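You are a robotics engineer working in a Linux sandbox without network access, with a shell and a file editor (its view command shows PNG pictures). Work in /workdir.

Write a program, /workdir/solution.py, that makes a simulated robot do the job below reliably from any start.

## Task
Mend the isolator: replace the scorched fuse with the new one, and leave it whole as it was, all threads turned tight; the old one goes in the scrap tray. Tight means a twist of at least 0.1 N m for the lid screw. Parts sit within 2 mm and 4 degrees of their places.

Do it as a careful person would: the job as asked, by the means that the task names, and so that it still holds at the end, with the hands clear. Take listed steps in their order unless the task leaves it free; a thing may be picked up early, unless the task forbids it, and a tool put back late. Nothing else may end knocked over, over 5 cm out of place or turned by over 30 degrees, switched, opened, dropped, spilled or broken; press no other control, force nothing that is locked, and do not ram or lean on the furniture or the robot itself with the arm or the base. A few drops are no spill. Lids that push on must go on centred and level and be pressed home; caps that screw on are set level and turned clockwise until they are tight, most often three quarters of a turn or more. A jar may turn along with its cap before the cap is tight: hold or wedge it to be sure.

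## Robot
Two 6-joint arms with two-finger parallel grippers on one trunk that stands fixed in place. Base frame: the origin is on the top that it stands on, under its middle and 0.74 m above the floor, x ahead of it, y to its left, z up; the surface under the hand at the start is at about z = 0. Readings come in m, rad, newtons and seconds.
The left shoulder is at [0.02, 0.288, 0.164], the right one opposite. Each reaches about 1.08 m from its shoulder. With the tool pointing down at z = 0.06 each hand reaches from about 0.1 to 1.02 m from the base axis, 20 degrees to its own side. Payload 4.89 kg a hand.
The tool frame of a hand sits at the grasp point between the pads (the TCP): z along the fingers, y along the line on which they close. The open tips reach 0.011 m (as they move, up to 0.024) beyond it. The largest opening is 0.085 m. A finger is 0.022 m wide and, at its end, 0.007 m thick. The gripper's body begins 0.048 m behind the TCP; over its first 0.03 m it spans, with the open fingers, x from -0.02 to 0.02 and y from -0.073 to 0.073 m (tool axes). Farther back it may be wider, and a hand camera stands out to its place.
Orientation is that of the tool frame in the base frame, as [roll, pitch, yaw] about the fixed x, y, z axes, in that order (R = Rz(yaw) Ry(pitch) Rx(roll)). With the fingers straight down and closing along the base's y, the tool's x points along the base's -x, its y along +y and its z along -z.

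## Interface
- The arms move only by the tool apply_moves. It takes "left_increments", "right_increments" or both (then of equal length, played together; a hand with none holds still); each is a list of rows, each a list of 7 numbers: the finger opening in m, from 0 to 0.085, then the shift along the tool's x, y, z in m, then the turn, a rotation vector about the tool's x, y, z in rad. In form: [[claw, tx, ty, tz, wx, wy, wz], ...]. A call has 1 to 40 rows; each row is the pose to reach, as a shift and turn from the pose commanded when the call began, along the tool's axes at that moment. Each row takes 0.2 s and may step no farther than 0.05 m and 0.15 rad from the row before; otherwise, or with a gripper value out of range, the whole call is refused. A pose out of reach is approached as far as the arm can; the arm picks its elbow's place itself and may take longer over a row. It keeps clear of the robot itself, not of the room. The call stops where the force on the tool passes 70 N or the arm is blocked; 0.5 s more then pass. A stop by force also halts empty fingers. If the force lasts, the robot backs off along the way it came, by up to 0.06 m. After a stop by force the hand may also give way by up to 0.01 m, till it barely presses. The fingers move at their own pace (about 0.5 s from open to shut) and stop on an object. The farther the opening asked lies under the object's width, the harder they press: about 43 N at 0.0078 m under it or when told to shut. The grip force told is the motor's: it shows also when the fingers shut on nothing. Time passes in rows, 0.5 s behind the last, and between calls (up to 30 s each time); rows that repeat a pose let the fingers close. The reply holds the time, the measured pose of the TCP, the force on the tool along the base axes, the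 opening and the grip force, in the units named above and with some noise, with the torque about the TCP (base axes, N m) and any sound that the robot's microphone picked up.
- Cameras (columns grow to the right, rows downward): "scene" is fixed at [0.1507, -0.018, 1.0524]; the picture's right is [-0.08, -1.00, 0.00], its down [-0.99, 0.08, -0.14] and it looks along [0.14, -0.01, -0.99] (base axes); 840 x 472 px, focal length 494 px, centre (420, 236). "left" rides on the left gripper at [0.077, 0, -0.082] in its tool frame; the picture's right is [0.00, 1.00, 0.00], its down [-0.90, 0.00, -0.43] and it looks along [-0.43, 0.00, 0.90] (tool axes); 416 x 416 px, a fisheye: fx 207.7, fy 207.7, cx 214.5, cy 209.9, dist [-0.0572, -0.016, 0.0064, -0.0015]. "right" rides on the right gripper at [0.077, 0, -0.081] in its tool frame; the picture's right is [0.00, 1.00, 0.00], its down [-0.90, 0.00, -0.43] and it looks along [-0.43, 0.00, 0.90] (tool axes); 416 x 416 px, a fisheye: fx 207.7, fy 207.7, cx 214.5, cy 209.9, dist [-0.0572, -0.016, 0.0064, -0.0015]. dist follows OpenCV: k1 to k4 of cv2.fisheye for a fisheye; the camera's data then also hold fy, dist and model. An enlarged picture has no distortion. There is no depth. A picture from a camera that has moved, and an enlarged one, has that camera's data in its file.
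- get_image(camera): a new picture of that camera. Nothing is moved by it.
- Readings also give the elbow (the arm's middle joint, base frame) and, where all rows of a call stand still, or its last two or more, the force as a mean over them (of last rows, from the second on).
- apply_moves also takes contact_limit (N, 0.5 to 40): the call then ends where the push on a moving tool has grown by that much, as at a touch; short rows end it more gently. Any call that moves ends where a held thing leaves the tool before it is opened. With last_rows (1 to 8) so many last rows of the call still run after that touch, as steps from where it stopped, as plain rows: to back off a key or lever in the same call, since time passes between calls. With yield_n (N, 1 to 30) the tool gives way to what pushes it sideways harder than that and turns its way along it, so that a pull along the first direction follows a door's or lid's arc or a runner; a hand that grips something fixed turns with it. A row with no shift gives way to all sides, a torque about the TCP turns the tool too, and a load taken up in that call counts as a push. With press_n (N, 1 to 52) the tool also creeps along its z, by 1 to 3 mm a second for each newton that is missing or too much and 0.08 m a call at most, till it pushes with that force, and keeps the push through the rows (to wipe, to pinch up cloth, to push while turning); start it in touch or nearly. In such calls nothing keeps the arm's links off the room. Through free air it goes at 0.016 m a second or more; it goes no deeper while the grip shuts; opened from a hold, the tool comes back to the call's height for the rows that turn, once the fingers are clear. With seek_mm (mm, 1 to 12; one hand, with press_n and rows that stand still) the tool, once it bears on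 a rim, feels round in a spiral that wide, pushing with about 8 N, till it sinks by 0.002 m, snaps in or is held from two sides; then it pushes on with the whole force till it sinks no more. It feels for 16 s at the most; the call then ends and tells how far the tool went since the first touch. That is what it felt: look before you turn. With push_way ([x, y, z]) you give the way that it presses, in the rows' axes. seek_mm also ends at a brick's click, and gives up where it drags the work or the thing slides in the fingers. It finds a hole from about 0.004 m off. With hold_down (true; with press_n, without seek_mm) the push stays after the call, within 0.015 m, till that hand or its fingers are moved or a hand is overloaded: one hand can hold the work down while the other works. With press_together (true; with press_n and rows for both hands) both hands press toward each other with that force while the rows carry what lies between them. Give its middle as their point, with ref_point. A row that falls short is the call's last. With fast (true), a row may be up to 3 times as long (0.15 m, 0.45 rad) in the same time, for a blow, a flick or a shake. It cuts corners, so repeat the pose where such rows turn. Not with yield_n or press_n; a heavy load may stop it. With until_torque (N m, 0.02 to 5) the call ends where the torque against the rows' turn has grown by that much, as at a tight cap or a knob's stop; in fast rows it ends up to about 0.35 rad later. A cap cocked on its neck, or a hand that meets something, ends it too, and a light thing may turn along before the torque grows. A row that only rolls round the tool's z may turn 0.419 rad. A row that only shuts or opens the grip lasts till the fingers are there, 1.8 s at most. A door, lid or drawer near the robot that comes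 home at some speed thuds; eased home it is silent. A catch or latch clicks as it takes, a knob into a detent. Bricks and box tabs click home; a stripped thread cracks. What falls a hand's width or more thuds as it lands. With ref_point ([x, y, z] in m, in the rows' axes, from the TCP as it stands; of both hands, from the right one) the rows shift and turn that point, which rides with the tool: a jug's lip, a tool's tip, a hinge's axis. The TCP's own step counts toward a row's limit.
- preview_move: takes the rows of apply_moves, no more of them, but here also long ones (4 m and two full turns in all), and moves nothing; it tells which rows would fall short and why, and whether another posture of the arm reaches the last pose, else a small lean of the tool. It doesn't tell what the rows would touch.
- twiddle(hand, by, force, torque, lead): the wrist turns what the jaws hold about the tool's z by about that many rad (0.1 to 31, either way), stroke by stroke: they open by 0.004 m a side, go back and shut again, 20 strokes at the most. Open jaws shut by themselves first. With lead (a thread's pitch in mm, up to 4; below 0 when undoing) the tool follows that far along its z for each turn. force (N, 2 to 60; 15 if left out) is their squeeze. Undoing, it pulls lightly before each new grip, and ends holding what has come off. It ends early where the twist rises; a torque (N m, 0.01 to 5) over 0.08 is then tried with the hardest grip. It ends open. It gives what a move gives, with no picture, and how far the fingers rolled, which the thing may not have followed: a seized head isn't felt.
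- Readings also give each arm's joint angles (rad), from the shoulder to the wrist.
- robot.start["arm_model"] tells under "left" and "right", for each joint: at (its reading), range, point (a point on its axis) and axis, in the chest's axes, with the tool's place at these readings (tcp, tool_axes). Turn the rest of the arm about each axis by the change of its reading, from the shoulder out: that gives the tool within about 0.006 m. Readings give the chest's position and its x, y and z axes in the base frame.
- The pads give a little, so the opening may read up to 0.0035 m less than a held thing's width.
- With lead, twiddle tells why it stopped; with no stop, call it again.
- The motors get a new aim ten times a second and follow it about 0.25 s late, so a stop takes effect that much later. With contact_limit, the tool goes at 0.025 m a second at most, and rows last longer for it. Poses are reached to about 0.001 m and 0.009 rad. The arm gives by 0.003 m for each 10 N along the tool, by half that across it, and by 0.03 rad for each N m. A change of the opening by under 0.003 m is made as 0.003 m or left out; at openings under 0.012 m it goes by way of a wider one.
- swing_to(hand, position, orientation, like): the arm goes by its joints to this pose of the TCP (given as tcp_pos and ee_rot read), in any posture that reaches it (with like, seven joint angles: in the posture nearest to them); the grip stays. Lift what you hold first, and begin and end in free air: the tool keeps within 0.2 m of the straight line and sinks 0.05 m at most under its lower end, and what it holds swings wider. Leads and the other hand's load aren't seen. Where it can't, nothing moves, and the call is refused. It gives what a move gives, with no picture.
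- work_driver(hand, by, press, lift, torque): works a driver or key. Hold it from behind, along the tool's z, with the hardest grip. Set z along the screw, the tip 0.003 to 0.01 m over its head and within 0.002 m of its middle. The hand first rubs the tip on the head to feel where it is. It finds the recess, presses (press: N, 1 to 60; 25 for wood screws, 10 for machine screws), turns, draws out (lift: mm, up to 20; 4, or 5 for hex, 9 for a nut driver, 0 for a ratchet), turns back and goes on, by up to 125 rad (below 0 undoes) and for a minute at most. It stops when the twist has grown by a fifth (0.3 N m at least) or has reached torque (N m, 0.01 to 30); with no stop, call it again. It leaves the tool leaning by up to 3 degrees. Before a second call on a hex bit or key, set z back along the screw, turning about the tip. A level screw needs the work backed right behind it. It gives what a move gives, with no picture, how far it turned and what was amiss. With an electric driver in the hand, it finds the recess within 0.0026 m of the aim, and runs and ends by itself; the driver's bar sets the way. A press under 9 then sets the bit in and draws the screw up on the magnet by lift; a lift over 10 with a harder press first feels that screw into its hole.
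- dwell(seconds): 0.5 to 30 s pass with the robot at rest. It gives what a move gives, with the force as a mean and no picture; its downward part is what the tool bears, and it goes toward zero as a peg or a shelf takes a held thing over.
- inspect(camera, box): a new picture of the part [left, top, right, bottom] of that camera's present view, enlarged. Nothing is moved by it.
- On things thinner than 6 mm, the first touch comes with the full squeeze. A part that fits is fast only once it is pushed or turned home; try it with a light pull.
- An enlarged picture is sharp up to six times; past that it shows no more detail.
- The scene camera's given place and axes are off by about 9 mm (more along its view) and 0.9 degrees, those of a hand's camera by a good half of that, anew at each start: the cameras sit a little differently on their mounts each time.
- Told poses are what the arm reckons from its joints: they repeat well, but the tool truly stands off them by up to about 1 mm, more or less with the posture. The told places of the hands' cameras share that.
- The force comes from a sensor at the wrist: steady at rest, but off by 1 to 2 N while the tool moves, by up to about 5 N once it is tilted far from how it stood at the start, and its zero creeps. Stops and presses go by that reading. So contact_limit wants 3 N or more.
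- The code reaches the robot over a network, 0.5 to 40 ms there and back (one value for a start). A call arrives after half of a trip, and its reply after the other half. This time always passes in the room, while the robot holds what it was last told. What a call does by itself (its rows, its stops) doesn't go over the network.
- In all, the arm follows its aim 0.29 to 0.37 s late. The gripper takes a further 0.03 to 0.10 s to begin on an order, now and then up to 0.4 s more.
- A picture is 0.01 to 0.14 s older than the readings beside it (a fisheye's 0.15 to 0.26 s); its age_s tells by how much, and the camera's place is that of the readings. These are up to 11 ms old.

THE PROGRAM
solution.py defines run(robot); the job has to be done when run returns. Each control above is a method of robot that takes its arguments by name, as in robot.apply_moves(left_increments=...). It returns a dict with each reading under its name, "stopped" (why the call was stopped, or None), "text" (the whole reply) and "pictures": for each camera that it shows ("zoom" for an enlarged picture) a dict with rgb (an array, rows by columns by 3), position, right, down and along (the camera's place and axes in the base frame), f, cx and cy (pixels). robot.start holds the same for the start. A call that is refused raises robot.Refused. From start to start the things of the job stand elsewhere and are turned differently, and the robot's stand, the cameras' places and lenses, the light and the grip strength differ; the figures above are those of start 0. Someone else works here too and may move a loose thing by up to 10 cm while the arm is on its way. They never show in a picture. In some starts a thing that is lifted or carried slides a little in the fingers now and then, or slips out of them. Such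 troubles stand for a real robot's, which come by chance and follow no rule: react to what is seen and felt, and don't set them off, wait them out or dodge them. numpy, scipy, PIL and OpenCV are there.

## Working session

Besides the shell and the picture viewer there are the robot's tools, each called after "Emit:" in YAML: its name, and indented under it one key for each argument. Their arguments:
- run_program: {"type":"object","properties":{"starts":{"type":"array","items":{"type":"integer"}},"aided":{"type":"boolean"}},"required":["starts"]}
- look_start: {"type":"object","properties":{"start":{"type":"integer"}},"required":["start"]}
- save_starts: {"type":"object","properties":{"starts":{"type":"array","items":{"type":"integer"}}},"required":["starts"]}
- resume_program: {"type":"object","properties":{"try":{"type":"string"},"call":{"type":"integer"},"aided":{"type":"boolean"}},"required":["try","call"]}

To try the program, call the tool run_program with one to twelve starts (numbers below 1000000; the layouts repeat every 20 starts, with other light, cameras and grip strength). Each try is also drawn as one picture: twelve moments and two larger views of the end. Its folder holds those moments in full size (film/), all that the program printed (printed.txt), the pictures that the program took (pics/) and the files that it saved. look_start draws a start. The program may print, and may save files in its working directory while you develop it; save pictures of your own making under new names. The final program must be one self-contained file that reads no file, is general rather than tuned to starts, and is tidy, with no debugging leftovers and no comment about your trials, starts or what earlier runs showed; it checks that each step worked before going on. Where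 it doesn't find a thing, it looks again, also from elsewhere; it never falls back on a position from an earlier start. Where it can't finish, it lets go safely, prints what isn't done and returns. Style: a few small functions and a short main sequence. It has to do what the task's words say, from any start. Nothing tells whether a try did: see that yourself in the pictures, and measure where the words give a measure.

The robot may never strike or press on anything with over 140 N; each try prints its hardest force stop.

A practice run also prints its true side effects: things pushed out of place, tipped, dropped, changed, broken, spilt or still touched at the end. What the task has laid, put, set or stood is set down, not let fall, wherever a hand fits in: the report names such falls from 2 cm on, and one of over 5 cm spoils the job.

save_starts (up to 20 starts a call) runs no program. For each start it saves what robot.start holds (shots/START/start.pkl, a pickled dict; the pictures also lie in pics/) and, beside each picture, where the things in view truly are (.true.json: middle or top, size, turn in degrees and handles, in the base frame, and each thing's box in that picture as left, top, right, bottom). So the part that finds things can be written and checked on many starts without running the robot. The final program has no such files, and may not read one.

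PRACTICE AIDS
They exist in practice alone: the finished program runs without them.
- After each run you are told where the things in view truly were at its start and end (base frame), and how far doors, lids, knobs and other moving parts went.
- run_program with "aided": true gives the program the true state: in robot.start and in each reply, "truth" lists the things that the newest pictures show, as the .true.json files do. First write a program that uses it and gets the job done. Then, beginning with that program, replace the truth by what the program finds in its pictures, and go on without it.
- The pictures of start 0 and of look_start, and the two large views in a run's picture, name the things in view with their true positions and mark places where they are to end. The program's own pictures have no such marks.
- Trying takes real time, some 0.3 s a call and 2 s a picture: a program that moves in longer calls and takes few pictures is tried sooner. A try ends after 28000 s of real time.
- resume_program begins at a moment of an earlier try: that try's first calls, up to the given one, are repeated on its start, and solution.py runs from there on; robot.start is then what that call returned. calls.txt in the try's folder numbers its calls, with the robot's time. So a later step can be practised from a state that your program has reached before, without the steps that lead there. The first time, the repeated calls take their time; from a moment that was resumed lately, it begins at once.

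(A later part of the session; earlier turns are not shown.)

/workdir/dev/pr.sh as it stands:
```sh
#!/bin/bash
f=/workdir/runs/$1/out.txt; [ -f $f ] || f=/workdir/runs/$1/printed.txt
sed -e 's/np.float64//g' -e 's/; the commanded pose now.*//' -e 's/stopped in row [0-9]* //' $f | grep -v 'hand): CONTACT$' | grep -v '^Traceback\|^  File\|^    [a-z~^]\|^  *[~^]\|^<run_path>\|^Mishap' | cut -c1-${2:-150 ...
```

Emit:
run_program:
  starts: [101,103,107,109,112,115,116,118,117,119,102,108]
  aided: true

```text
start 101: the program ran to its end; ended at 662 s after 413 calls; force stops 0; side effects: none; picture: runs/045_start101/film.png
truly, at the start (base frame, m): isolator middle [0.201, -0.115, 0.026], turned -149.0 degrees; isolator lid middle [0.205, -0.12, 0.059], turned -149.0 degrees; new fuse middle [0.45, -0.232, 0.011], turned 31.0 degrees; lid screw middle [0.28, -0.075, 0.049], turned -149.0 degrees; lid screw middle [0.129, -0.166, 0.049], turned -149.0 degrees; orange service plug middle [0.164, -0.145, 0.057], turned -149.0 degrees; scrap top [0.32, 0.135, 0.004], turned -88.0 degrees; leaflet middle [0.645, -0.05, 0.133], turned -90.0 degrees; electric cross screwdriver middle [0.219, -0.465, 0.159], turned -105.0 degrees; way bar (green end pushed in: it drives in; red: o middle [0.215, -0.464, 0.108], slid to 0.005 (shut -0.005, open 0.005); electric cross screwdriver shaft middle [0.22, -0.465, 0.055], turned to -0.0 degrees (shut 0.0, open 360.0); tool block middle [0.22, -0.465, 0.035], turned -105.0 degrees; fuse rest middle [0.35, -0.305, 0.009], turned -87.0 degrees; scrap tray middle [0.32, 0.135, 0.011], turned -88.0 degrees; screw stand middle [0.265, -0.305, 0.009], turned -92.0 degrees
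truly, at the end (base frame, m): isolator middle [0.201, -0.115, 0.026], turned -150.0 degrees; isolator lid middle [0.204, -0.121, 0.059], turned -150.0 degrees; new fuse middle [0.231, -0.105, 0.027], turned 30.0 degrees; lid screw middle [0.28, -0.077, 0.049], turned -96.0 degrees; lid screw middle [0.128, -0.165, 0.049], turned -114.0 degrees; orange service plug middle [0.163, -0.145, 0.057], turned -150.0 degrees; scorched fuse middle [0.321, 0.136, 0.015], turned -88.0 degrees; scrap top [0.32, 0.135, 0.004], turned -88.0 degrees; electric cross screwdriver middle [0.223, -0.464, 0.159], turned -106.0 degrees; way bar (green end pushed in: it drives in; red: o middle [0.217, -0.463, 0.109], slid to 0.005 (shut -0.005, open 0.005); fuse rest middle [0.35, -0.305, 0.009], turned -87.0 degrees; screw stand middle [0.265, -0.305, 0.009], turned -92.0 degrees; electric cross screwdriver shaft middle [0.221, -0.466, 0.055], turned to 2101.7 degrees (shut 0.0, open 360.0); tool block middle [0.22, -0.466, 0.035], turned -106.0 degrees
truly, parts that move: way bar (green end pushed in: it drives in; red: o slides from -5 (shut) to 5 (open) mm: 5 at the start, -5 to 5 on the way, 5 at the end; electric cross screwdriver shaft turns from 0 (shut) to 360 (open) degrees: -0 at the start, -92.9 to 5283.9 on the way, 2101.7 at the end
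['== end 413 662'] ['short [ 0.8702  1.5341 -2.5981]', 'short [1.8953 1.2164 2.3   ]', 'choose 0.01 [ 0.2135 -0.1158  0.145 ]', 'choose 0.01 [ 0.2137 -0.115   0.145 ]', 'choose 0.01 [ 0.2138 -0.1155  0.145 ]'] == end 413 662

start 103: the program ran to its end; ended at 663 s after 404 calls; force stops 0; side effects: none; picture: runs/045_start103/film.png
truly, at the start (base frame, m): isolator middle [0.307, -0.067, 0.026], turned -79.0 degrees; isolator lid middle [0.314, -0.066, 0.059], turned -79.0 degrees; new fuse middle [0.447, -0.357, 0.011], turned 90.0 degrees; lid screw middle [0.298, 0.021, 0.049], turned -79.0 degrees; lid screw middle [0.33, -0.152, 0.049], turned -79.0 degrees; orange service plug middle [0.323, -0.113, 0.057], turned -79.0 degrees; scrap top [0.37, 0.185, 0.004], turned -88.0 degrees; fuse rest middle [0.4, -0.255, 0.009], turned -87.0 degrees; electric cross screwdriver middle [0.29, -0.429, 0.159], turned -119.0 degrees; leaflet middle [0.663, 0.014, 0.133], turned -93.0 degrees; way bar (green end pushed in: it drives in; red: o middle [0.286, -0.427, 0.108], slid to 0.005 (shut -0.005, open 0.005); screw stand middle [0.315, -0.255, 0.009], turned -92.0 degrees; scrap tray middle [0.37, 0.185, 0.011], turned -88.0 degrees; electric cross screwdriver shaft middle [0.291, -0.429, 0.055], turned to -0.0 degrees (shut 0.0, open 360.0); tool block middle [0.291, -0.429, 0.035], turned -119.0 degrees
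truly, at the end (base frame, m): isolator middle [0.307, -0.067, 0.026], turned -80.0 degrees; isolator lid middle [0.313, -0.066, 0.059], turned -81.0 degrees; new fuse middle [0.308, -0.037, 0.027], turned 100.0 degrees; lid screw middle [0.298, 0.021, 0.049], turned -158.0 degrees; lid screw middle [0.328, -0.152, 0.049], turned 67.0 degrees; orange service plug middle [0.321, -0.113, 0.057], turned -81.0 degrees; scorched fuse middle [0.371, 0.186, 0.015], turned -88.0 degrees; scrap top [0.37, 0.185, 0.004], turned -88.0 degrees; electric cross screwdriver middle [0.291, -0.43, 0.159], turned -119.0 degrees; way bar (green end pushed in: it drives in; red: o middle [0.287, -0.427, 0.109], slid to 0.005 (shut -0.005, open 0.005); tool block middle [0.291, -0.429, 0.035], turned -119.0 degrees; fuse rest middle [0.4, -0.255, 0.009], turned -87.0 degrees; screw stand middle [0.315, -0.255, 0.009], turned -92.0 degrees
truly, parts that move: way bar (green end pushed in: it drives in; red: o slides from -5 (shut) to 5 (open) mm: 5 at the start, -5 to 5 on the way, 5 at the end; electric cross screwdriver shaft turns from 0 (shut) to 360 (open) degrees: -0 at the start, -0 to 5305.5 on the way, 2070.7 at the end
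['== end 404 663'] ['choose 0.01 [ 0.3118 -0.0569  0.145 ]', 'choose 0.01 [ 0.3115 -0.057   0.145 ]'] == end 404 663

start 107: the program ran to its end; ended at 681 s after 423 calls; force stops 0; side effects: none; picture: runs/045_start107/film.png
truly, at the start (base frame, m): isolator middle [0.308, -0.137, 0.026], turned -19.0 degrees; isolator lid middle [0.31, -0.131, 0.059], turned -19.0 degrees; new fuse middle [0.411, -0.443, 0.011], turned -136.0 degrees; lid screw middle [0.227, -0.102, 0.049], turned -19.0 degrees; lid screw middle [0.393, -0.16, 0.049], turned -19.0 degrees; orange service plug middle [0.355, -0.146, 0.057], turned -19.0 degrees; scrap top [0.37, 0.135, 0.004], turned -88.0 degrees; electric cross screwdriver middle [0.306, -0.442, 0.159], turned -73.0 degrees; leaflet middle [0.655, -0.124, 0.133], turned -91.0 degrees; way bar (green end pushed in: it drives in; red: o middle [0.302, -0.444, 0.108], slid to 0.005 (shut -0.005, open 0.005); electric cross screwdriver shaft middle [0.307, -0.442, 0.055], turned to -0.0 degrees (shut 0.0, open 360.0); fuse rest middle [0.4, -0.305, 0.009], turned -87.0 degrees; tool block middle [0.307, -0.442, 0.035], turned -73.0 degrees; scrap tray middle [0.37, 0.135, 0.011], turned -88.0 degrees; screw stand middle [0.315, -0.305, 0.009], turned -92.0 degrees
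truly, at the end (base frame, m): isolator middle [0.297, -0.137, 0.026], turned -20.0 degrees; isolator lid middle [0.299, -0.13, 0.059], turned -19.0 degrees; new fuse middle [0.27, -0.12, 0.027], turned 160.0 degrees; lid screw middle [0.216, -0.101, 0.049], turned 22.0 degrees; lid screw middle [0.382, -0.16, 0.049], turned 100.0 degrees; orange service plug middle [0.344, -0.147, 0.057], turned -20.0 degrees; scorched fuse middle [0.371, 0.136, 0.015], turned -88.0 degrees; scrap top [0.37, 0.135, 0.004], turned -88.0 degrees; electric cross screwdriver middle [0.307, -0.439, 0.159], turned -73.0 degrees; way bar (green end pushed in: it drives in; red: o middle [0.302, -0.441, 0.109], slid to 0.005 (shut -0.005, open 0.005); electric cross screwdriver shaft middle [0.307, -0.44, 0.055], turned to 2352.6 degrees (shut 0.0, open 360.0); fuse rest middle [0.4, -0.305, 0.009], turned -87.0 degrees; tool block middle [0.306, -0.441, 0.035], turned -73.0 degrees; screw stand middle [0.315, -0.305, 0.009], turned -92.0 degrees; leaflet middle [0.655, -0.124, 0.133], turned -91.0 degrees
truly, parts that move: way bar (green end pushed in: it drives in; red: o slides from -5 (shut) to 5 (open) mm: 5 at the start, -5 to 5 on the way, 5 at the end; electric cross screwdriver shaft turns from 0 (shut) to 360 (open) degrees: -0 at the start, -0 to 5477.1 on the way, 2352.6 at the end
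['== end 423 681'] ['choose 0.006 [ 0.2751 -0.1145  0.098 ]', 'choose 0.01 [ 0.3013 -0.1274  0.145 ]', 'choose 0.01 [ 0.2997 -0.127   0.145 ]', 'choose 0.01 [ 0.2999 -0.127   0.145 ]', 'short [-3.8184  0.0356 -0.5962]'] == end 423 681

start 109: the program ran to its end; ended at 856 s after 546 calls; force stops 0; side effects: none; picture: runs/045_start109/film.png
truly, at the start (base frame, m): isolator middle [0.311, -0.123, 0.026], turned -91.0 degrees; isolator lid middle [0.318, -0.123, 0.059], turned -91.0 degrees; new fuse middle [0.436, -0.213, 0.011], turned 161.0 degrees; lid screw middle [0.32, -0.035, 0.049], turned -91.0 degrees; lid screw middle [0.316, -0.211, 0.049], turned -91.0 degrees; orange service plug middle [0.317, -0.171, 0.057], turned -91.0 degrees; scrap top [0.32, 0.135, 0.004], turned -88.0 degrees; leaflet middle [0.646, -0.176, 0.133], turned -94.0 degrees; scrap tray middle [0.32, 0.135, 0.011], turned -88.0 degrees; return tags bin middle [0.695, 0.41, 0.04], turned -88.0 degrees
truly, at the end (base frame, m): isolator middle [0.311, -0.123, 0.026], turned -92.0 degrees; isolator lid middle [0.317, -0.123, 0.059], turned -91.0 degrees; new fuse middle [0.318, -0.093, 0.027], turned -92.0 degrees; lid screw middle [0.32, -0.035, 0.049], turned -167.0 degrees; lid screw middle [0.315, -0.211, 0.049], turned -112.0 degrees; orange service plug middle [0.316, -0.171, 0.057], turned -92.0 degrees; scorched fuse middle [0.32, 0.137, 0.015], turned -88.0 degrees; scrap top [0.32, 0.135, 0.004], turned -88.0 degrees; electric cross screwdriver middle [0.214, -0.496, 0.159], turned -116.0 degrees; way bar (green end pushed in: it drives in; red: o middle [0.208, -0.493, 0.109], slid to 0.005 (shut -0.005, open 0.005); fuse rest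 middle [0.35, -0.305, 0.009], turned -87.0 degrees; screw stand middle [0.265, -0.305, 0.009], turned -92.0 degrees; leaflet middle [0.646, -0.176, 0.133], turned -94.0 degrees; tool block middle [0.212, -0.493, 0.035], turned -115.0 degrees
truly, parts that move: electric cross screwdriver shaft turns from 0 (shut) to 360 (open) degrees: -0 at the start, -0 to 5132.9 on the way, 1956.5 at the end; way bar (green end pushed in: it drives in; red: o slides from -5 (shut) to 5 (open) mm: 5 at the start, -5 to 5 on the way, 5 at the end
['== end 546 856'] ['mishap 149 241 the lid does not come out', 'mishap 341 543 something slipped out of the fingers', 'choose 0.01 [ 0.3177 -0.1136  0.145 ]', 'choose 0.01 [ 0.3176 -0.1136  0.145 ]', 'choose 0.01 [ 0.3166 -0.1131  0.145 ]'] == end 546 856

start 112: the program ran to its end; ended at 602 s after 380 calls; force stops 0; side effects: none; picture: runs/045_start112/film.png
truly, at the start (base frame, m): isolator middle [0.426, -0.039, 0.026], turned -110.0 degrees; isolator lid middle [0.432, -0.041, 0.059], turned -110.0 degrees; new fuse middle [0.373, -0.189, 0.011], turned 30.0 degrees; lid screw middle [0.463, 0.041, 0.049], turned -110.0 degrees; lid screw middle [0.402, -0.124, 0.049], turned -110.0 degrees; orange service plug middle [0.416, -0.086, 0.057], turned -110.0 degrees; scrap top [0.37, 0.185, 0.004], turned -88.0 degrees; leaflet middle [0.688, -0.122, 0.133], turned -90.0 degrees; scrap tray middle [0.37, 0.185, 0.011], turned -88.0 degrees; fuse rest middle [0.409, -0.295, 0.009], turned -68.0 degrees; return tags bin middle [0.745, 0.46, 0.04], turned -88.0 degrees; screw stand middle [0.315, -0.255, 0.009], turned -92.0 degrees
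truly, at the end (base frame, m): isolator middle [0.426, -0.039, 0.026], turned -111.0 degrees; isolator lid middle [0.432, -0.042, 0.059], turned -111.0 degrees; new fuse middle [0.443, -0.013, 0.027], turned 69.0 degrees; lid screw middle [0.463, 0.041, 0.049], turned 56.0 degrees; lid screw middle [0.401, -0.124, 0.049], turned -104.0 degrees; orange service plug middle [0.415, -0.087, 0.057], turned -111.0 degrees; scorched fuse middle [0.37, 0.185, 0.015], turned -88.0 degrees; scrap top [0.37, 0.185, 0.004], turned -88.0 degrees; electric cross screwdriver middle [0.246, -0.433, 0.159], turned -115.0 degrees; way bar (green end pushed in: it drives in; red: o middle [0.241, -0.431, 0.109], slid to 0.005 (shut -0.005, open 0.005); fuse rest middle [0.409, -0.295, 0.009], turned -68.0 degrees; screw stand middle [0.315, -0.255, 0.009], turned -92.0 degrees; tool block middle [0.245, -0.432, 0.035], turned -114.0 degrees
truly, parts that move: way bar (green end pushed in: it drives in; red: o slides from -5 (shut) to 5 (open) mm: 5 at the start, -5 to 5 on the way, 5 at the end; electric cross screwdriver shaft turns from 0 (shut) to 360 (open) degrees: -0 at the start, -94.9 to 5363.7 on the way, 2244.9 at the end
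['== end 380 602'] ['choose 0.01 [ 0.4352 -0.0327  0.145 ]', 'choose 0.004 [ 0.3718 -0.1937  0.1365]', 'choose 0.004 [ 0.3727 -0.1887  0.1365]', 'choose 0.01 [ 0.4354 -0.0327  0.145 ]'] == end 380 602

start 115: the program ran to its end; ended at 818 s after 474 calls; force stops 0; side effects: none; picture: runs/045_start115/film.png
truly, at the start (base frame, m): isolator middle [0.354, -0.095, 0.026], turned -108.0 degrees; isolator lid middle [0.36, -0.097, 0.059], turned -108.0 degrees; new fuse middle [0.422, -0.352, 0.011], turned -177.0 degrees; lid screw middle [0.387, -0.013, 0.049], turned -108.0 degrees; lid screw middle [0.333, -0.181, 0.049], turned -108.0 degrees; orange service plug middle [0.345, -0.143, 0.057], turned -108.0 degrees; scrap top [0.32, 0.135, 0.004], turned -88.0 degrees; electric cross screwdriver middle [0.421, -0.46, 0.159], turned -77.0 degrees; way bar (green end pushed in: it drives in; red: o middle [0.416, -0.461, 0.108], slid to 0.005 (shut -0.005, open 0.005); electric cross screwdriver shaft middle [0.421, -0.46, 0.055], turned to -0.0 degrees (shut 0.0, open 360.0); tool block middle [0.422, -0.46, 0.035], turned -77.0 degrees; leaflet middle [0.598, -0.131, 0.133], turned -97.0 degrees; scrap tray middle [0.32, 0.135, 0.011], turned -88.0 degrees; fuse rest middle [0.35, -0.305, 0.009], turned -87.0 degrees; return tags bin middle [0.695, 0.41, 0.04], turned -88.0 degrees
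truly, at the end (base frame, m): isolator middle [0.353, -0.095, 0.026], turned -108.0 degrees; isolator lid middle [0.358, -0.097, 0.059], turned -108.0 degrees; new fuse middle [0.368, -0.069, 0.027], turned -108.0 degrees; lid screw middle [0.387, -0.014, 0.049], turned -160.0 degrees; lid screw middle [0.331, -0.181, 0.049], turned 141.0 degrees; orange service plug middle [0.344, -0.143, 0.057], turned 72.0 degrees; scorched fuse middle [0.32, 0.136, 0.015], turned -88.0 degrees; scrap top [0.32, 0.135, 0.004], turned -88.0 degrees; electric cross screwdriver middle [0.421, -0.461, 0.159], turned -77.0 degrees; way bar (green end pushed in: it drives in; red: o middle [0.416, -0.462, 0.109], slid to 0.005 (shut -0.005, open 0.005); electric cross screwdriver shaft middle [0.421, -0.46, 0.055], turned to 2243.4 degrees (shut 0.0, open 360.0); fuse rest middle [0.35, -0.305, 0.009], turned -87.0 degrees; tool block middle [0.421, -0.459, 0.035], turned -77.0 degrees; screw stand middle [0.265, -0.305, 0.009], turned -92.0 degrees; leaflet middle [0.598, -0.131, 0.133], turned -97.0 degrees
truly, parts that move: way bar (green end pushed in: it drives in; red: o slides from -5 (shut) to 5 (open) mm: 5 at the start, -5 to 5 on the way, 5 at the end; electric cross screwdriver shaft turns from 0 (shut) to 360 (open) degrees: -0 at the start, -0 to 5461.3 on the way, 2243.4 at the end
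['== end 474 818'] ['choose 0.01 [ 0.3628 -0.0886  0.145 ]', 'choose 0.01 [ 0.3625 -0.0881  0.145 ]', 'mishap 410 674 something slipped out of the fingers', 'tight -0.013 [ 0.3431 -0.1426  0.17  ]', 'choose 0.001 [ 0.1789 -0.0289  0.055 ]'] == end 474 818

start 116: the program ran to its end; ended at 700 s after 447 calls; force stops 0; side effects: none; picture: runs/045_start116/film.png
truly, at the start (base frame, m): isolator middle [0.269, -0.114, 0.026], turned -105.0 degrees; isolator lid middle [0.275, -0.115, 0.059], turned -105.0 degrees; new fuse middle [0.101, -0.041, 0.011], turned -80.0 degrees; lid screw middle [0.298, -0.03, 0.049], turned -105.0 degrees; lid screw middle [0.253, -0.2, 0.049], turned -105.0 degrees; orange service plug middle [0.263, -0.162, 0.057], turned -105.0 degrees; scrap top [0.22, 0.135, 0.004], turned -88.0 degrees; leaflet middle [0.528, -0.07, 0.133], turned -90.0 degrees; return tags bin middle [0.595, 0.41, 0.04], turned -88.0 degrees; scrap tray middle [0.22, 0.135, 0.011], turned -88.0 degrees; tool block middle [0.212, -0.454, 0.035], turned -109.0 degrees
truly, at the end (base frame, m): isolator middle [0.268, -0.114, 0.026], turned -105.0 degrees; isolator lid middle [0.275, -0.115, 0.059], turned -105.0 degrees; lid screw middle [0.297, -0.031, 0.049], turned 16.0 degrees; lid screw middle [0.252, -0.201, 0.049], turned 88.0 degrees; orange service plug middle [0.262, -0.162, 0.057], turned -105.0 degrees; scorched fuse middle [0.22, 0.135, 0.015], turned -88.0 degrees; scrap top [0.22, 0.135, 0.004], turned -88.0 degrees; electric cross screwdriver middle [0.212, -0.456, 0.159], turned -109.0 degrees; way bar (green end pushed in: it drives in; red: o middle [0.207, -0.453, 0.109], slid to 0.005 (shut -0.005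, open 0.005); fuse rest middle [0.25, -0.305, 0.009], turned -87.0 degrees; leaflet middle [0.528, -0.07, 0.133], turned -90.0 degrees; tool block middle [0.212, -0.454, 0.035], turned -109.0 degrees; return tags bin middle [0.595, 0.41, 0.04], turned -88.0 degrees; screw stand middle [0.165, -0.305, 0.009], turned -92.0 degrees
truly, parts that move: way bar (green end pushed in: it drives in; red: o slides from -5 (shut) to 5 (open) mm: 5 at the start, -5 to 5 on the way, 5 at the end; electric cross screwdriver shaft turns from 0 (shut) to 360 (open) degrees: -0 at the start, -0 to 4922.9 on the way, 1753.9 at the end
['== end 447 700'] ['mishap 15 23 the lid is not to be seen'] == end 447 700

start 118: the program ran to its end; ended at 616 s after 391 calls; force stops 0; side effects: none; picture: runs/045_start118/film.png
truly, at the start (base frame, m): isolator middle [0.262, -0.072, 0.026], turned -89.0 degrees; isolator lid middle [0.268, -0.072, 0.059], turned -89.0 degrees; new fuse middle [0.465, -0.016, 0.011], turned 27.0 degrees; lid screw middle [0.267, 0.016, 0.049], turned -89.0 degrees; lid screw middle [0.269, -0.16, 0.049], turned -89.0 degrees; orange service plug middle [0.269, -0.12, 0.057], turned -89.0 degrees; scrap top [0.37, 0.185, 0.004], turned -88.0 degrees; leaflet middle [0.644, 0.038, 0.133], turned -80.0 degrees; scrap tray middle [0.37, 0.185, 0.011], turned -88.0 degrees; fuse rest middle [0.4, -0.255, 0.009], turned -87.0 degrees; tool block middle [0.372, -0.431, 0.035], turned -92.0 degrees
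truly, at the end (base frame, m): isolator middle [0.261, -0.072, 0.026], turned -90.0 degrees; isolator lid middle [0.267, -0.072, 0.059], turned -90.0 degrees; new fuse middle [0.267, -0.043, 0.027], turned 90.0 degrees; lid screw middle [0.267, 0.016, 0.049], turned 163.0 degrees; lid screw middle [0.267, -0.16, 0.049], turned -128.0 degrees; orange service plug middle [0.267, -0.12, 0.057], turned -90.0 degrees; scorched fuse middle [0.37, 0.186, 0.015], turned -88.0 degrees; scrap top [0.37, 0.185, 0.004], turned -88.0 degrees; electric cross screwdriver middle [0.371, -0.433, 0.159], turned -92.0 degrees; way bar (green end pushed in: it drives in; red: o middle [0.367, -0.432, 0.108], slid to 0.005 (shut -0.005, open 0.005); tool block middle [0.372, -0.43, 0.035], turned -92.0 degrees; fuse rest middle [0.4, -0.255, 0.009], turned -87.0 degrees; screw stand middle [0.315, -0.255, 0.009], turned -92.0 degrees
truly, parts that move: way bar (green end pushed in: it drives in; red: o slides from -5 (shut) to 5 (open) mm: 5 at the start, -5 to 5 on the way, 5 at the end; electric cross screwdriver shaft turns from 0 (shut) to 360 (open) degrees: -0 at the start, -0 to 4796.1 on the way, 1717.1 at the end
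['== end 391 616'] ['choose 0.01 [ 0.2685 -0.0626  0.145 ]', 'choose 0.01 [ 0.268  -0.0628  0.145 ]'] == end 391 616

start 117: the program ran to its end; ended at 830 s after 488 calls; force stops 0; side effects: none; picture: runs/045_start117/film.png
truly, at the start (base frame, m): isolator middle [0.176, -0.079, 0.026], turned -102.0 degrees; isolator lid middle [0.183, -0.081, 0.059], turned -102.0 degrees; new fuse middle [0.498, -0.3, 0.011], turned -158.0 degrees; orange service plug middle [0.173, -0.128, 0.057], turned -102.0 degrees; scrap top [0.407, 0.022, 0.004], turned -176.0 degrees; leaflet middle [0.665, 0.02, 0.133], turned -91.0 degrees; electric cross screwdriver middle [0.351, -0.413, 0.159], turned -91.0 degrees; scrap tray middle [0.407, 0.022, 0.011], turned -176.0 degrees; way bar (green end pushed in: it drives in; red: o middle [0.347, -0.413, 0.108], slid to 0.005 (shut -0.005, open 0.005); electric cross screwdriver shaft middle [0.352, -0.413, 0.055], turned to -0.0 degrees (shut 0.0, open 360.0); tool block middle [0.352, -0.413, 0.035], turned -91.0 degrees; fuse rest middle [0.4, -0.255, 0.009], turned -87.0 degrees; screw stand middle [0.315, -0.255, 0.009], turned -92.0 degrees
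truly, at the end (base frame, m): isolator middle [0.175, -0.079, 0.026], turned -102.0 degrees; isolator lid middle [0.181, -0.081, 0.059], turned -102.0 degrees; new fuse middle [0.188, -0.052, 0.027], turned -102.0 degrees; lid screw middle [0.2, 0.005, 0.049], turned -123.0 degrees; lid screw middle [0.163, -0.167, 0.049], turned -175.0 degrees; orange service plug middle [0.172, -0.128, 0.057], turned 78.0 degrees; scorched fuse middle [0.409, 0.023, 0.015], turned -176.0 degrees; scrap top [0.407, 0.022, 0.004], turned -176.0 degrees; electric cross screwdriver middle [0.355, -0.411, 0.159], turned -91.0 degrees; way bar (green end pushed in: it drives in; red: o middle [0.349, -0.412, 0.109], slid to 0.005 (shut -0.005, open 0.005); tool block middle [0.352, -0.413, 0.035], turned -91.0 degrees; fuse rest middle [0.4, -0.255, 0.009], turned -87.0 degrees; screw stand middle [0.315, -0.255, 0.009], turned -92.0 degrees
truly, parts that move: way bar (green end pushed in: it drives in; red: o slides from -5 (shut) to 5 (open) mm: 5 at the start, -5 to 5 on the way, 5 at the end; electric cross screwdriver shaft turns from 0 (shut) to 360 (open) degrees: -0 at the start, -0 to 4882.8 on the way, 1643.4 at the end
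['== end 488 830'] ['choose 0.01 [ 0.1839 -0.0713  0.145 ]', 'pinch plug 0.0002 0.0299', 'mishap 429 706 something slipped out of the fingers', 'choose 0.002 [ 0.3765 -0.0946  0.0558]', 'choose 0.01 [ 0.1831 -0.071   0.145 ]'] == end 488 830

start 119: the program ran to its end; ended at 707 s after 415 calls; force stops 0; side effects: none; picture: runs/045_start119/film.png
truly, at the start (base frame, m): isolator middle [0.252, -0.098, 0.026], turned -111.0 degrees; isolator lid middle [0.258, -0.1, 0.059], turned -111.0 degrees; new fuse middle [0.059, -0.172, 0.011], turned 172.0 degrees; lid screw middle [0.289, -0.018, 0.049], turned -111.0 degrees; lid screw middle [0.226, -0.183, 0.049], turned -111.0 degrees; orange service plug middle [0.241, -0.145, 0.057], turned -111.0 degrees; scrap top [0.22, 0.135, 0.004], turned -88.0 degrees; electric cross screwdriver middle [0.253, -0.456, 0.159], turned -118.0 degrees; way bar (green end pushed in: it drives in; red: o middle [0.249, -0.454, 0.108], slid to 0.005 (shut -0.005, open 0.005); leaflet middle [0.518, 0.001, 0.133], turned -80.0 degrees; electric cross screwdriver shaft middle [0.254, -0.457, 0.055], turned to -0.0 degrees (shut 0.0, open 360.0); tool block middle [0.254, -0.457, 0.035], turned -118.0 degrees; fuse rest middle [0.25, -0.305, 0.009], turned -87.0 degrees; screw stand middle [0.165, -0.305, 0.009], turned -92.0 degrees; scrap tray middle [0.22, 0.135, 0.011], turned -88.0 degrees
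truly, at the end (base frame, m): isolator middle [0.251, -0.098, 0.026], turned -112.0 degrees; isolator lid middle [0.258, -0.101, 0.059], turned -112.0 degrees; new fuse middle [0.269, -0.073, 0.027], turned -112.0 degrees; lid screw middle [0.29, -0.019, 0.049], turned -89.0 degrees; lid screw middle [0.225, -0.183, 0.049], turned -15.0 degrees; orange service plug middle [0.24, -0.145, 0.057], turned -112.0 degrees; scorched fuse middle [0.219, 0.135, 0.015], turned -88.0 degrees; scrap top [0.22, 0.135, 0.004], turned -88.0 degrees; electric cross screwdriver middle [0.251, -0.455, 0.159], turned -118.0 degrees; way bar (green end pushed in: it drives in; red: o middle [0.248, -0.453, 0.108], slid to 0.005 (shut -0.005, open 0.005); electric cross screwdriver shaft middle [0.254, -0.456, 0.055], turned to 1494.7 degrees (shut 0.0, open 360.0); fuse rest middle [0.25, -0.305, 0.009], turned -87.0 degrees; tool block middle [0.254, -0.456, 0.035], turned -118.0 degrees; return tags bin middle [0.595, 0.41, 0.04], turned -88.0 degrees; screw stand middle [0.165, -0.305, 0.009], turned -92.0 degrees; leaflet middle [0.518, 0.001, 0.133], turned -80.0 degrees
truly, parts that move: way bar (green end pushed in: it drives in; red: o slides from -5 (shut) to 5 (open) mm: 5 at the start, -5 to 5 on the way, 5 at the end; electric cross screwdriver shaft turns from 0 (shut) to 360 (open) degrees: -0 at the start, -0 to 4655.5 on the way, 1494.7 at the end
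['== end 415 707'] ['choose 0.01 [ 0.2603 -0.0923  0.145 ]', 'choose 0.006 [ 0.4107 -0.2702  0.1365]', 'choose 0.01 [ 0.2602 -0.0919  0.145 ]', 'choose 0.01 [ 0.2603 -0.0921  0.145 ]', 'choose 0.01 [ 0.2594 -0.0922  0.145 ]'] == end 415 707

start 102: the program ran to its end; ended at 673 s after 412 calls; force stops 0; side effects: none; picture: runs/045_start102/film.png
truly, at the start (base frame, m): isolator middle [0.216, -0.123, 0.026], turned -88.0 degrees; isolator lid middle [0.222, -0.123, 0.059], turned -88.0 degrees; new fuse middle [0.354, -0.157, 0.011], turned 90.0 degrees; lid screw middle [0.219, -0.035, 0.049], turned -88.0 degrees; lid screw middle [0.226, -0.211, 0.049], turned -88.0 degrees; orange service plug middle [0.224, -0.171, 0.057], turned -88.0 degrees; scrap top [0.32, 0.135, 0.004], turned -88.0 degrees; electric cross screwdriver middle [0.327, -0.441, 0.159], turned -98.0 degrees; leaflet middle [0.541, -0.096, 0.133], turned -102.0 degrees; way bar (green end pushed in: it drives in; red: o middle [0.323, -0.44, 0.108], slid to 0.005 (shut -0.005, open 0.005); electric cross screwdriver shaft middle [0.328, -0.441, 0.055], turned to -0.0 degrees (shut 0.0, open 360.0); tool block middle [0.328, -0.441, 0.035], turned -98.0 degrees; scrap tray middle [0.32, 0.135, 0.011], turned -88.0 degrees; fuse rest middle [0.35, -0.305, 0.009], turned -87.0 degrees; return tags bin middle [0.695, 0.41, 0.04], turned -88.0 degrees; screw stand middle [0.265, -0.305, 0.009], turned -92.0 degrees
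truly, at the end (base frame, m): isolator middle [0.214, -0.124, 0.026], turned -88.0 degrees; isolator lid middle [0.221, -0.123, 0.059], turned -88.0 degrees; new fuse middle [0.22, -0.093, 0.027], turned 92.0 degrees; lid screw middle [0.217, -0.036, 0.049], turned -131.0 degrees; lid screw middle [0.224, -0.212, 0.049], turned 55.0 degrees; orange service plug middle [0.223, -0.172, 0.057], turned -88.0 degrees; scorched fuse middle [0.32, 0.136, 0.015], turned -88.0 degrees; scrap top [0.32, 0.135, 0.004], turned -88.0 degrees; electric cross screwdriver middle [0.326, -0.443, 0.159], turned -98.0 degrees; way bar (green end pushed in: it drives in; red: o middle [0.322, -0.441, 0.108], slid to 0.005 (shut -0.005, open 0.005); electric cross screwdriver shaft middle [0.327, -0.441, 0.055], turned to 3030.2 degrees (shut 0.0, open 360.0); tool block middle [0.328, -0.441, 0.035], turned -98.0 degrees; fuse rest middle [0.35, -0.305, 0.009], turned -87.0 degrees; screw stand middle [0.265, -0.305, 0.009], turned -92.0 degrees; leaflet middle [0.541, -0.096, 0.133], turned -102.0 degrees
truly, parts that move: way bar (green end pushed in: it drives in; red: o slides from -5 (shut) to 5 (open) mm: 5 at the start, -5 to 5 on the way, 5 at the end; electric cross screwdriver shaft turns from 0 (shut) to 360 (open) degrees: -0 at the start, -106 to 6138.1 on the way, 3030.2 at the end
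['== end 412 673'] ['choose 0.01 [ 0.2219 -0.1128  0.145 ]', 'choose 0.01 [ 0.2214 -0.1127  0.145 ]'] == end 412 673

start 108: the program ran to its end; ended at 652 s after 396 calls; force stops 0; side effects: none; picture: runs/045_start108/film.png
truly, at the start (base frame, m): isolator middle [0.163, -0.173, 0.026], turned -152.0 degrees; isolator lid middle [0.166, -0.178, 0.059], turned -152.0 degrees; new fuse middle [0.347, -0.125, 0.011], turned 67.0 degrees; lid screw middle [0.243, -0.136, 0.049], turned -152.0 degrees; lid screw middle [0.088, -0.22, 0.049], turned -152.0 degrees; orange service plug middle [0.123, -0.201, 0.057], turned -152.0 degrees; scrap top [0.37, 0.085, 0.004], turned -88.0 degrees; electric cross screwdriver middle [0.364, -0.539, 0.159], turned -110.0 degrees; way bar (green end pushed in: it drives in; red: o middle [0.359, -0.537, 0.108], slid to 0.005 (shut -0.005, open 0.005); electric cross screwdriver shaft middle [0.365, -0.539, 0.055], turned to -0.0 degrees (shut 0.0, open 360.0); tool block middle [0.365, -0.539, 0.035], turned -110.0 degrees; leaflet middle [0.7, -0.155, 0.133], turned -92.0 degrees; scrap tray middle [0.37, 0.085, 0.011], turned -88.0 degrees; fuse rest middle [0.4, -0.355, 0.009], turned -87.0 degrees; screw stand middle [0.315, -0.355, 0.009], turned -92.0 degrees
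truly, at the end (base frame, m): isolator middle [0.161, -0.173, 0.026], turned -152.0 degrees; isolator lid middle [0.164, -0.179, 0.059], turned -152.0 degrees; new fuse middle [0.192, -0.165, 0.027], turned 28.0 degrees; lid screw middle [0.242, -0.138, 0.049], turned -123.0 degrees; lid screw middle [0.087, -0.22, 0.049], turned -61.0 degrees; orange service plug middle [0.122, -0.202, 0.057], turned -152.0 degrees; scorched fuse middle [0.37, 0.085, 0.015], turned -178.0 degrees; scrap top [0.37, 0.085, 0.004], turned -88.0 degrees; electric cross screwdriver middle [0.365, -0.538, 0.159], turned -110.0 degrees; way bar (green end pushed in: it drives in; red: o middle [0.36, -0.537, 0.108], slid to 0.005 (shut -0.005, open 0.005); fuse rest middle [0.4, -0.355, 0.009], turned -87.0 degrees; screw stand middle [0.315, -0.355, 0.009], turned -92.0 degrees; electric cross screwdriver shaft middle [0.365, -0.54, 0.055], turned to 1446.9 degrees (shut 0.0, open 360.0); tool block middle [0.365, -0.54, 0.035], turned -110.0 degrees
truly, parts that move: way bar (green end pushed in: it drives in; red: o slides from -5 (shut) to 5 (open) mm: 5 at the start, -5 to 5 on the way, 5 at the end; electric cross screwdriver shaft turns from 0 (shut) to 360 (open) degrees: -0 at the start, -115.9 to 4596.7 on the way, 1446.9 at the end
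['== end 396 652'] ['choose 0.004 [ 0.1825 -0.0662  0.3   ]', 'tight 0.004 [ 0.1825 -0.0662  0.3   ]', 'tight 0.004 [ 0.1565 -0.2037  0.19  ]', 'short [ 0.8303 -1.1239 -4.6156]', 'choose 0.01 [ 0.1734 -0.1737  0.145 ]'] == end 396 652
```

```bash
cd /workdir/dev; ./pr.sh 045_start109 130 | sed -n '/== undo/,/== take the guard/p' | grep -v 'sight\|gauge\|bias' | head -120
```

```text
== undo the screws and take the lid off 57 103
grasp        [67 t121] r p[ 0.2122 -0.4893  0.1992] F[ 1.   0.6 -0.6] M[-0.2   0.23 -0.04] gap 0.042
   [79 t149] heard: click
bar          [79 t149] l p[ 0.2779 -0.0962  0.2343] F[ 5.5 -0.6  0. ] M[ 0.07  0.25 -0.35] gap 0.0851
   tip touch [ 0.316  -0.8622  0.6021]
   tip [3.1758 2.07   0.033 ] 0.78
   touch [-0.0955  0.4629  1.9162]
   run [0.11   0.4553 0.9162] [-1.7 -1.5  5.6] [0.16 0.03 0.03]
   run [0.2381 0.5586 1.5259] [-1.7 -1.4  8.7] [0.15 0.04 0.05]
   run [0.2381 0.7586 2.3259] [-1.2 -1.   5.9] [ 0.16 -0.09  0.04]
   run [0.0381 0.6586 3.2259] [-1.3 -1.3  6.2] [ 0.16 -0.03  0.04]
   run [0.0381 0.6586 3.7259] [-1.2 -1.2  5.9] [ 0.18 -0.1   0.04]
   run [0.0381 0.3586 4.0259] [-1.4 -1.4  8.1] [ 0.17 -0.03  0.05]
   run [0.2716 0.7544 4.9364] [-1.5 -1.   8.1] [ 0.17 -0.07  0.04]
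   run [0.1716 0.8544 4.9364] [-1.3 -0.9  7.9] [ 0.16 -0.05  0.04]
   run [0.0716 0.9544 4.9364] [-1.1 -1.1  7.6] [ 0.17 -0.07  0.05]
   tip touch [ 0.6913  1.2184 -0.1584]
   tip [-0.6816  0.3164 -0.0021] 0.68
   touch [ 0.3723 -0.1119  8.0751]
   run [-0.6659  1.7576  7.8838] [-1.6 -1.   8.3] [ 0.24 -0.03  0.08]
   run [ 1.1692 -1.0352  7.4669] [-1.8 -1.5  5.9] [ 0.2  -0.05  0.06]
   run [3.0461 0.1574 4.3718] [ 1.6 -1.2  3.5] [ 0.3  -0.63  0.1 ]
   tip touch [-0.0124 -0.6325 -1.1902]
   tip [-1.2238 -2.9571  0.0288] 0.72
   stow [-0.0425 -0.557   6.9332] [ 1.1  0.7 -4.1]
grasp        [144 t236] r p[ 0.3179 -0.1127  0.0809] F[-1.7 -0.8  1.2] M[ 0.44 -0.03 -0.18] gap 0.0121
!! mishap 149 241 the lid does not come out
grasp        [157 t260] r p[ 0.2169 -0.4872  0.1991] F[1.3 0.5 1.7] M[-0.28  0.31 -0.12] gap 0.042
bar          [169 t287] l p[ 0.2773 -0.0956  0.2347] F[ 5.1 -1.6  0.1] M[ 0.16  0.2  -0.3 ] gap 0.0851
   tip touch [ 0.0027 -0.4315  1.4825]
   tip [2.5951 1.7171 0.0099] 0.78
   touch [-0.1909  0.9059  6.1543]
   run [0.4458 0.3909 5.7689] [-1.9 -1.6  7.4] [0.19 0.23 0.12]
   run [0.3214 0.7621 5.7579] [-1.9 -1.3  6.7] [0.21 0.21 0.09]
   run [0.4553 0.2512 5.6798] [-0.9 -0.5  5.6] [0.27 0.11 0.07]
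   tip touch [ 0.5247  0.4899 -0.1392]
   tip [-0.2837 -0.0314 -0.0005] 0.58
   touch [-0.0891  0.1448  1.979 ]
   run [0.1465 0.6364 0.9884] [-0.8 -1.6  5.9] [ 0.28 -0.13  0.08]
   run [-0.0535  0.6364  1.3884] [-1.1 -1.5  7.8] [0.19 0.09 0.1 ]
   run [-0.3748  0.3983  1.988 ] [-1.  -1.6  6.4] [0.16 0.08 0.1 ]
   run [0.1744 0.3522 2.8928] [-1.6 -1.9  6.7] [0.15 0.12 0.09]
   run [-0.1131  0.5078  3.2052] [-0.9 -1.1  6.6] [ 0.3  -0.01  0.09]
   run [0.0499 0.5237 3.604 ] [-0.6 -0.9  5.9] [ 0.31 -0.11  0.08]
   run [-0.1501  0.4237  4.104 ] [-0.9 -1.3  7.1] [ 0.28 -0.04  0.08]
   run [-0.1857  0.3321  4.8934] [-1.4 -1.9  6.6] [0.21 0.04 0.1 ]
   run [ 0.0868 -0.0699  4.9927] [-1.1 -1.9  5.8] [ 0.2  -0.03  0.1 ]
   run [0.1868 0.0301 4.9927] [-1.1 -2.   5.6] [ 0.21 -0.03  0.11]
   tip touch [0.5918 0.0618 0.0926]
   tip [0.1666 0.9699 0.0016] 0.72
   stow [-0.13    0.3159  6.8195] [ 1.3  0.5 -4. ]
grasp        [235 t376] r p[ 0.3173 -0.1125  0.0821] F[ 0.5 -0.6  1.4] M[ 0.09  0.02 -0.01] gap 0.0121
   settled [ 0.4539 -0.7129 13.9436]
   touched [-0.2706  1.0661  0.6231] [ 0.9 -0.4 -0.2]
== take the guard off 248 396
```

```bash
cd /workdir/dev; ./pr.sh 045_start116 150 | head -22; echo; ./pr.sh 045_start107 150 | grep 'sight lid\|sight isol\|==\|hold\|!!' | head -60
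```

```text
== find the things 0 0
   spot lid (array([ 0.2766, -0.1166,  0.046 ]), (-105.00000000000004)) 0.5357374126304328
   spot lid (array([ 0.2746, -0.1166,  0.046 ]), (-105.00000000000004)) 0.5048828609598223
!! mishap 15 23 the lid is not to be seen
   spot lid (array([ 0.2746, -0.1186,  0.046 ]), (-105.00000000000004)) 0.580978272342229
   spot screwdriver in its block (array([ 0.215, -0.452,  0.   ]), (67.5)) 0.9426661194431911
   cal [ 0.1178 -0.3377  0.1716] [ 0.4564 -3.4765  4.4986] 0.2038186876222028
   spot screwdriver in its block (array([ 0.214, -0.451,  0.   ]), (72.99999999999999)) 0.9550359017702863
   spot scrap tray (array([0.218, 0.14 , 0.   ]), (91.49999999999999)) 0.9624999761581421
   spot new fuse (array([ 0.1012, -0.0424,  0.    ]), (101.49999999999999)) 0.8841478149400217
== pull the plug 40 65
   sight lid [-0.6859 -0.0022] [-0.11  0.63  0.93]
grasp        [48 t80] r p[ 0.2625 -0.162   0.0886] F[-0.3 -1.8  0.8] M[ 0.16 -0.05  0.03] gap 0.016
   bias plug [-1.0982 -0.2815  0.9085] 0.59
hold touch   [56 t94] l p[ 0.2858 -0.0776  0.0981] F[-0.1  2.1  1.2] M[-0.25 -0.05  0.06] gap 0.0
    [ 0.6073 -0.3002  0.0809]
   [58 t99] heard: pop
   gauge plug [0.86 0.84 0.82 0.82 0.79 0.58] [-0. -0.  0.]
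   settled [ 0.1502  0.303  13.9026]
   touched [0.0193 0.2908 0.0023] [0.  0.4 1. ]
== undo the screws and take the lid off 73 125
   sight screwdriver [-0.7209 -0.9639] [-2.01  0.77  0.97]

== find the things 0 0
== pull the plug 24 47
   sight lid [0.1648 0.2418] [-0.02  0.79  0.83]
!! choose 0.006 [ 0.2751 -0.1145  0.098 ]
hold touch   [36 t72] l p[ 0.2746 -0.1148  0.0981] F[ 1.9 -1.9  2.9] M[ 0.32  0.3  -0.01] gap 0.0
== undo the screws and take the lid off 52 102
   sight lid [ 0.0464 -0.4395] [-0.1   0.64  0.74]
   sight lid [-0.1315  0.1404] [-0.07  0.66  0.72]
   sight lid [-0.3349 -0.0209] [0.11 0.48 0.73]
   sight lid [-0.0021  0.0308] [0.01 0.44 0.67]
   sight lid [ 0.4172 -0.4674] [0.08 0.84 0.91]
== take the guard off 162 266
   sight isolator [-0.3297  0.8904] [-0.02  0.59  0.93]
== put the scorched fuse in the scrap tray 180 298
   sight isolator [ 1.0875 -0.6908] [-0.11  0.9   0.91]
== press the new fuse in 205 343
!! choose 0.01 [ 0.3013 -0.1274  0.145 ]
   sight isolator [-1.6537  0.4187] [0.25 0.73 0.82]
!! choose 0.01 [ 0.2997 -0.127   0.145 ]
   sight isolator [0.22   0.0468] [-0.09  0.73  0.89]
== put the guard back 254 427
!! choose 0.01 [ 0.2999 -0.127   0.145 ]
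   sight isolator [-0.1331 -0.1484] [-0.01  0.67  0.86]
== put the lid back 278 464
   sight isolator [0.1538 0.0371] [0.05 0.7  0.89]
   sight lid [0.5756 0.4694] [-0.07  0.84  0.72]
== tighten the lid screws 308 507
   sight lid [0.1455 0.0477] [0.11 0.62 0.74]
   sight lid [ 0.1104 -0.223 ] [0.02 0.67 0.73]
   sight lid [-0.629  -0.5955] [-0.39  0.46  0.71]
   sight lid [0.1299 0.0384] [0.08 0.42 0.65]
!! short [-3.8184  0.0356 -0.5962]
== press the plug home 393 628
   sight lid [-10.8472   1.3055] [-0.17  0.92  0.94]
!! choose 0.01 [ 0.2888 -0.1265  0.145 ]
   sight lid [ 0.2488 -0.1494] [-0.    0.92  0.93]
== end 423 681
```

```bash
cd /workdir/dev; ./pr.sh 045_start107 170 | sed -n '/== tighten/,/== press the plug/p' | tail -42; ./pr.sh 045_start109 130 | sed -n '/== undo/,/mishap/p' | grep 'sight\|gauge\|bias'; sed -n '355,385p' ../runs/045_start107/calls.txt | cut -c1-200
```

```text
   [329 t549] heard: click
bar          [329 t549] l p[ 0.3224 -0.0961  0.2346] F[-0.3 -3.2  3.2] M[ 0.62  0.14 -0.13] gap 0.0851
   sight lid [0.1455 0.0477] [0.11 0.62 0.74]
   gauge screwdriver [ 0.57  0.49  0.51 -0.08 -0.05  0.26] [ 0. -0. -0.]
   tip touch [-0.8264 -0.272   0.6237]
   tip [1.272  0.2284 0.0006] 0.56
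   sight lid [ 0.1104 -0.223 ] [0.02 0.67 0.73]
   touch [-0.4242  0.1532  6.0931]
   run [-0.226   0.3555  5.2931] [-2.  -0.2  7.1] [0.   0.18 0.04]
   run [-0.626   0.3555  4.2931] [-1.8 -0.4  4.6] [0.02 0.17 0.05]
   run [-0.1377  0.3293  3.493 ] [-2.3 -0.4  4.9] [-0.02  0.15  0.04]
   run [-0.374   0.3352  2.5906] [-2.2 -0.5  4.8] [-0.01  0.2   0.05]
   run [-0.0748  0.5372  0.9906] [-1.8  0.1  3.4] [-0.07  0.01  0.11]
   [350 t577] heard: click
   run [-0.0418  0.6743  0.8931] [-2.6 -1.1  7.5] [0.   0.08 0.56]
   sight lid [-0.629  -0.5955] [-0.39  0.46  0.71]
   gauge screwdriver [ 0.93  0.83  0.77 -0.04 -0.01  0.57] [-0. -0. -0.]
   tip touch [ 0.795   0.2519 -0.007 ]
   tip [-0.2898 -0.2231  0.0006] 0.81
   sight lid [0.1299 0.0384] [0.08 0.42 0.65]
   touch [-0.0311  0.2616  5.7006]
   run [0.2866 0.2505 5.3009] [-1.7 -0.2  6.8] [-0.01  0.1   0.04]
   run [-0.089   0.4187  4.703 ] [-0.7  0.   5.4] [-0.02 -0.04  0.04]
   run [0.3991 0.3927 3.3034] [-0.2  0.1  4. ] [ 0.09 -0.14  0.05]
   run [0.1807 0.4876 2.4006] [-1.   0.1  5.1] [0.02 0.01 0.03]
   run [0.2327 0.2675 1.1989] [-1.5 -0.5  6.2] [-0.01  0.    0.04]
   [368 t597] heard: click
   run [0.5955 0.3806 0.7996] [-1.   0.2  5.2] [-0.03 -0.08  0.3 ]
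!! short [-3.8184  0.0356 -0.5962]
   sight tool block [-0.1536  0.4268] [-0.    0.77  0.96]
   gauge screwdriver [0.93 0.83 0.82 0.09 0.12 0.58] [ 0. -0.  0.]
   tip touch [-0.0197 -0.9208  0.0064]
   tip [-0.184   0.1315  0.    ] 0.63
   sight tool block [-0.3191 -0.0224] [-0.    0.66  0.96]
   stow [ 1.1812  0.0661 59.7023] [-0.8  0.  -2.5]
   sight tool block [0.2277 0.0644] [0.01 0.75 0.96]
   gauge screwdriver [0.93 0.83 0.72 0.09 0.19 0.54] [ 0.  0. -0.]
   tip touch [-0.1785  0.1361  0.0971]
   tip [ 0.5271 -0.2407 -0.0004] 0.73
   sight tool block [0.2053 0.1801] [-0.03  0.66  0.96]
   stow [ 0.707  -0.1237  7.1996] [-0.5 -0.2 -2.4]
== press the plug home 393 628
   sight screwdriver [-0.4211  5.1216] [-1.07  0.78  0.97]
   bias screwdriver [-0.289   0.4504  1.9119] 0.94
   gauge screwdriver [0.93 0.83 0.82 0.03 0.01 0.59] [ 0.  0. -0.]
   sight lid [-0.3442 -0.1982] [-0.04  0.56  0.9 ]
   gauge screwdriver [ 0.93  0.83  0.81 -0.03 -0.06  0.59] [ 0.  0. -0.]
   sight lid [ 0.3239 -0.4437] [-0.06  0.57  0.93]
   sight lid [-0.2849  0.505 ] [0.03 0.79 0.94]
   gauge screwdriver [ 0.92  0.84  0.82 -0.09 -0.12  0.59] [ 0.  0. -0.]
   sight lid [ 0.0286 -0.1875] [0.02 0.82 0.95]
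   sight tool block [-2.0264  2.1592] [-0.98  0.88  0.93]
   gauge screwdriver [ 0.04 -0.06  0.72  0.58 -0.12  0.51] [2.5 4.4 0. ]
   sight tool block [-0.0022 -0.3036] [-0.03  0.88  0.84]
   sight lid [-0.0399  0.0849] [0.04 0.77 0.93]
   bias lid [0.1077 0.0779 0.2163] 0.96
355 582.1 s apply_moves
356 584.2 s apply_moves
357 585.3 s apply_moves
358 585.3 s inspect
359 585.3 s inspect
360 586.3 s apply_moves
361 587.3 s apply_moves
362 589.0 s apply_moves
363 590.3 s apply_moves
364 591.6 s apply_moves
365 592.9 s apply_moves
366 594.1 s apply_moves
367 595.4 s apply_moves
368 596.7 s apply_moves
369 598.5 s apply_moves
370 602.9 s apply_moves
371 604.2 s apply_moves
372 604.2 s inspect
373 604.3 s inspect
374 605.2 s apply_moves
375 607.4 s apply_moves
376 608.5 s apply_moves
377 608.5 s inspect
378 608.6 s inspect
379 609.7 s apply_moves
380 611.7 s apply_moves
381 613.4 s apply_moves
382 614.8 s apply_moves
383 614.9 s inspect
384 614.9 s inspect
385 616.1 s apply_moves
```

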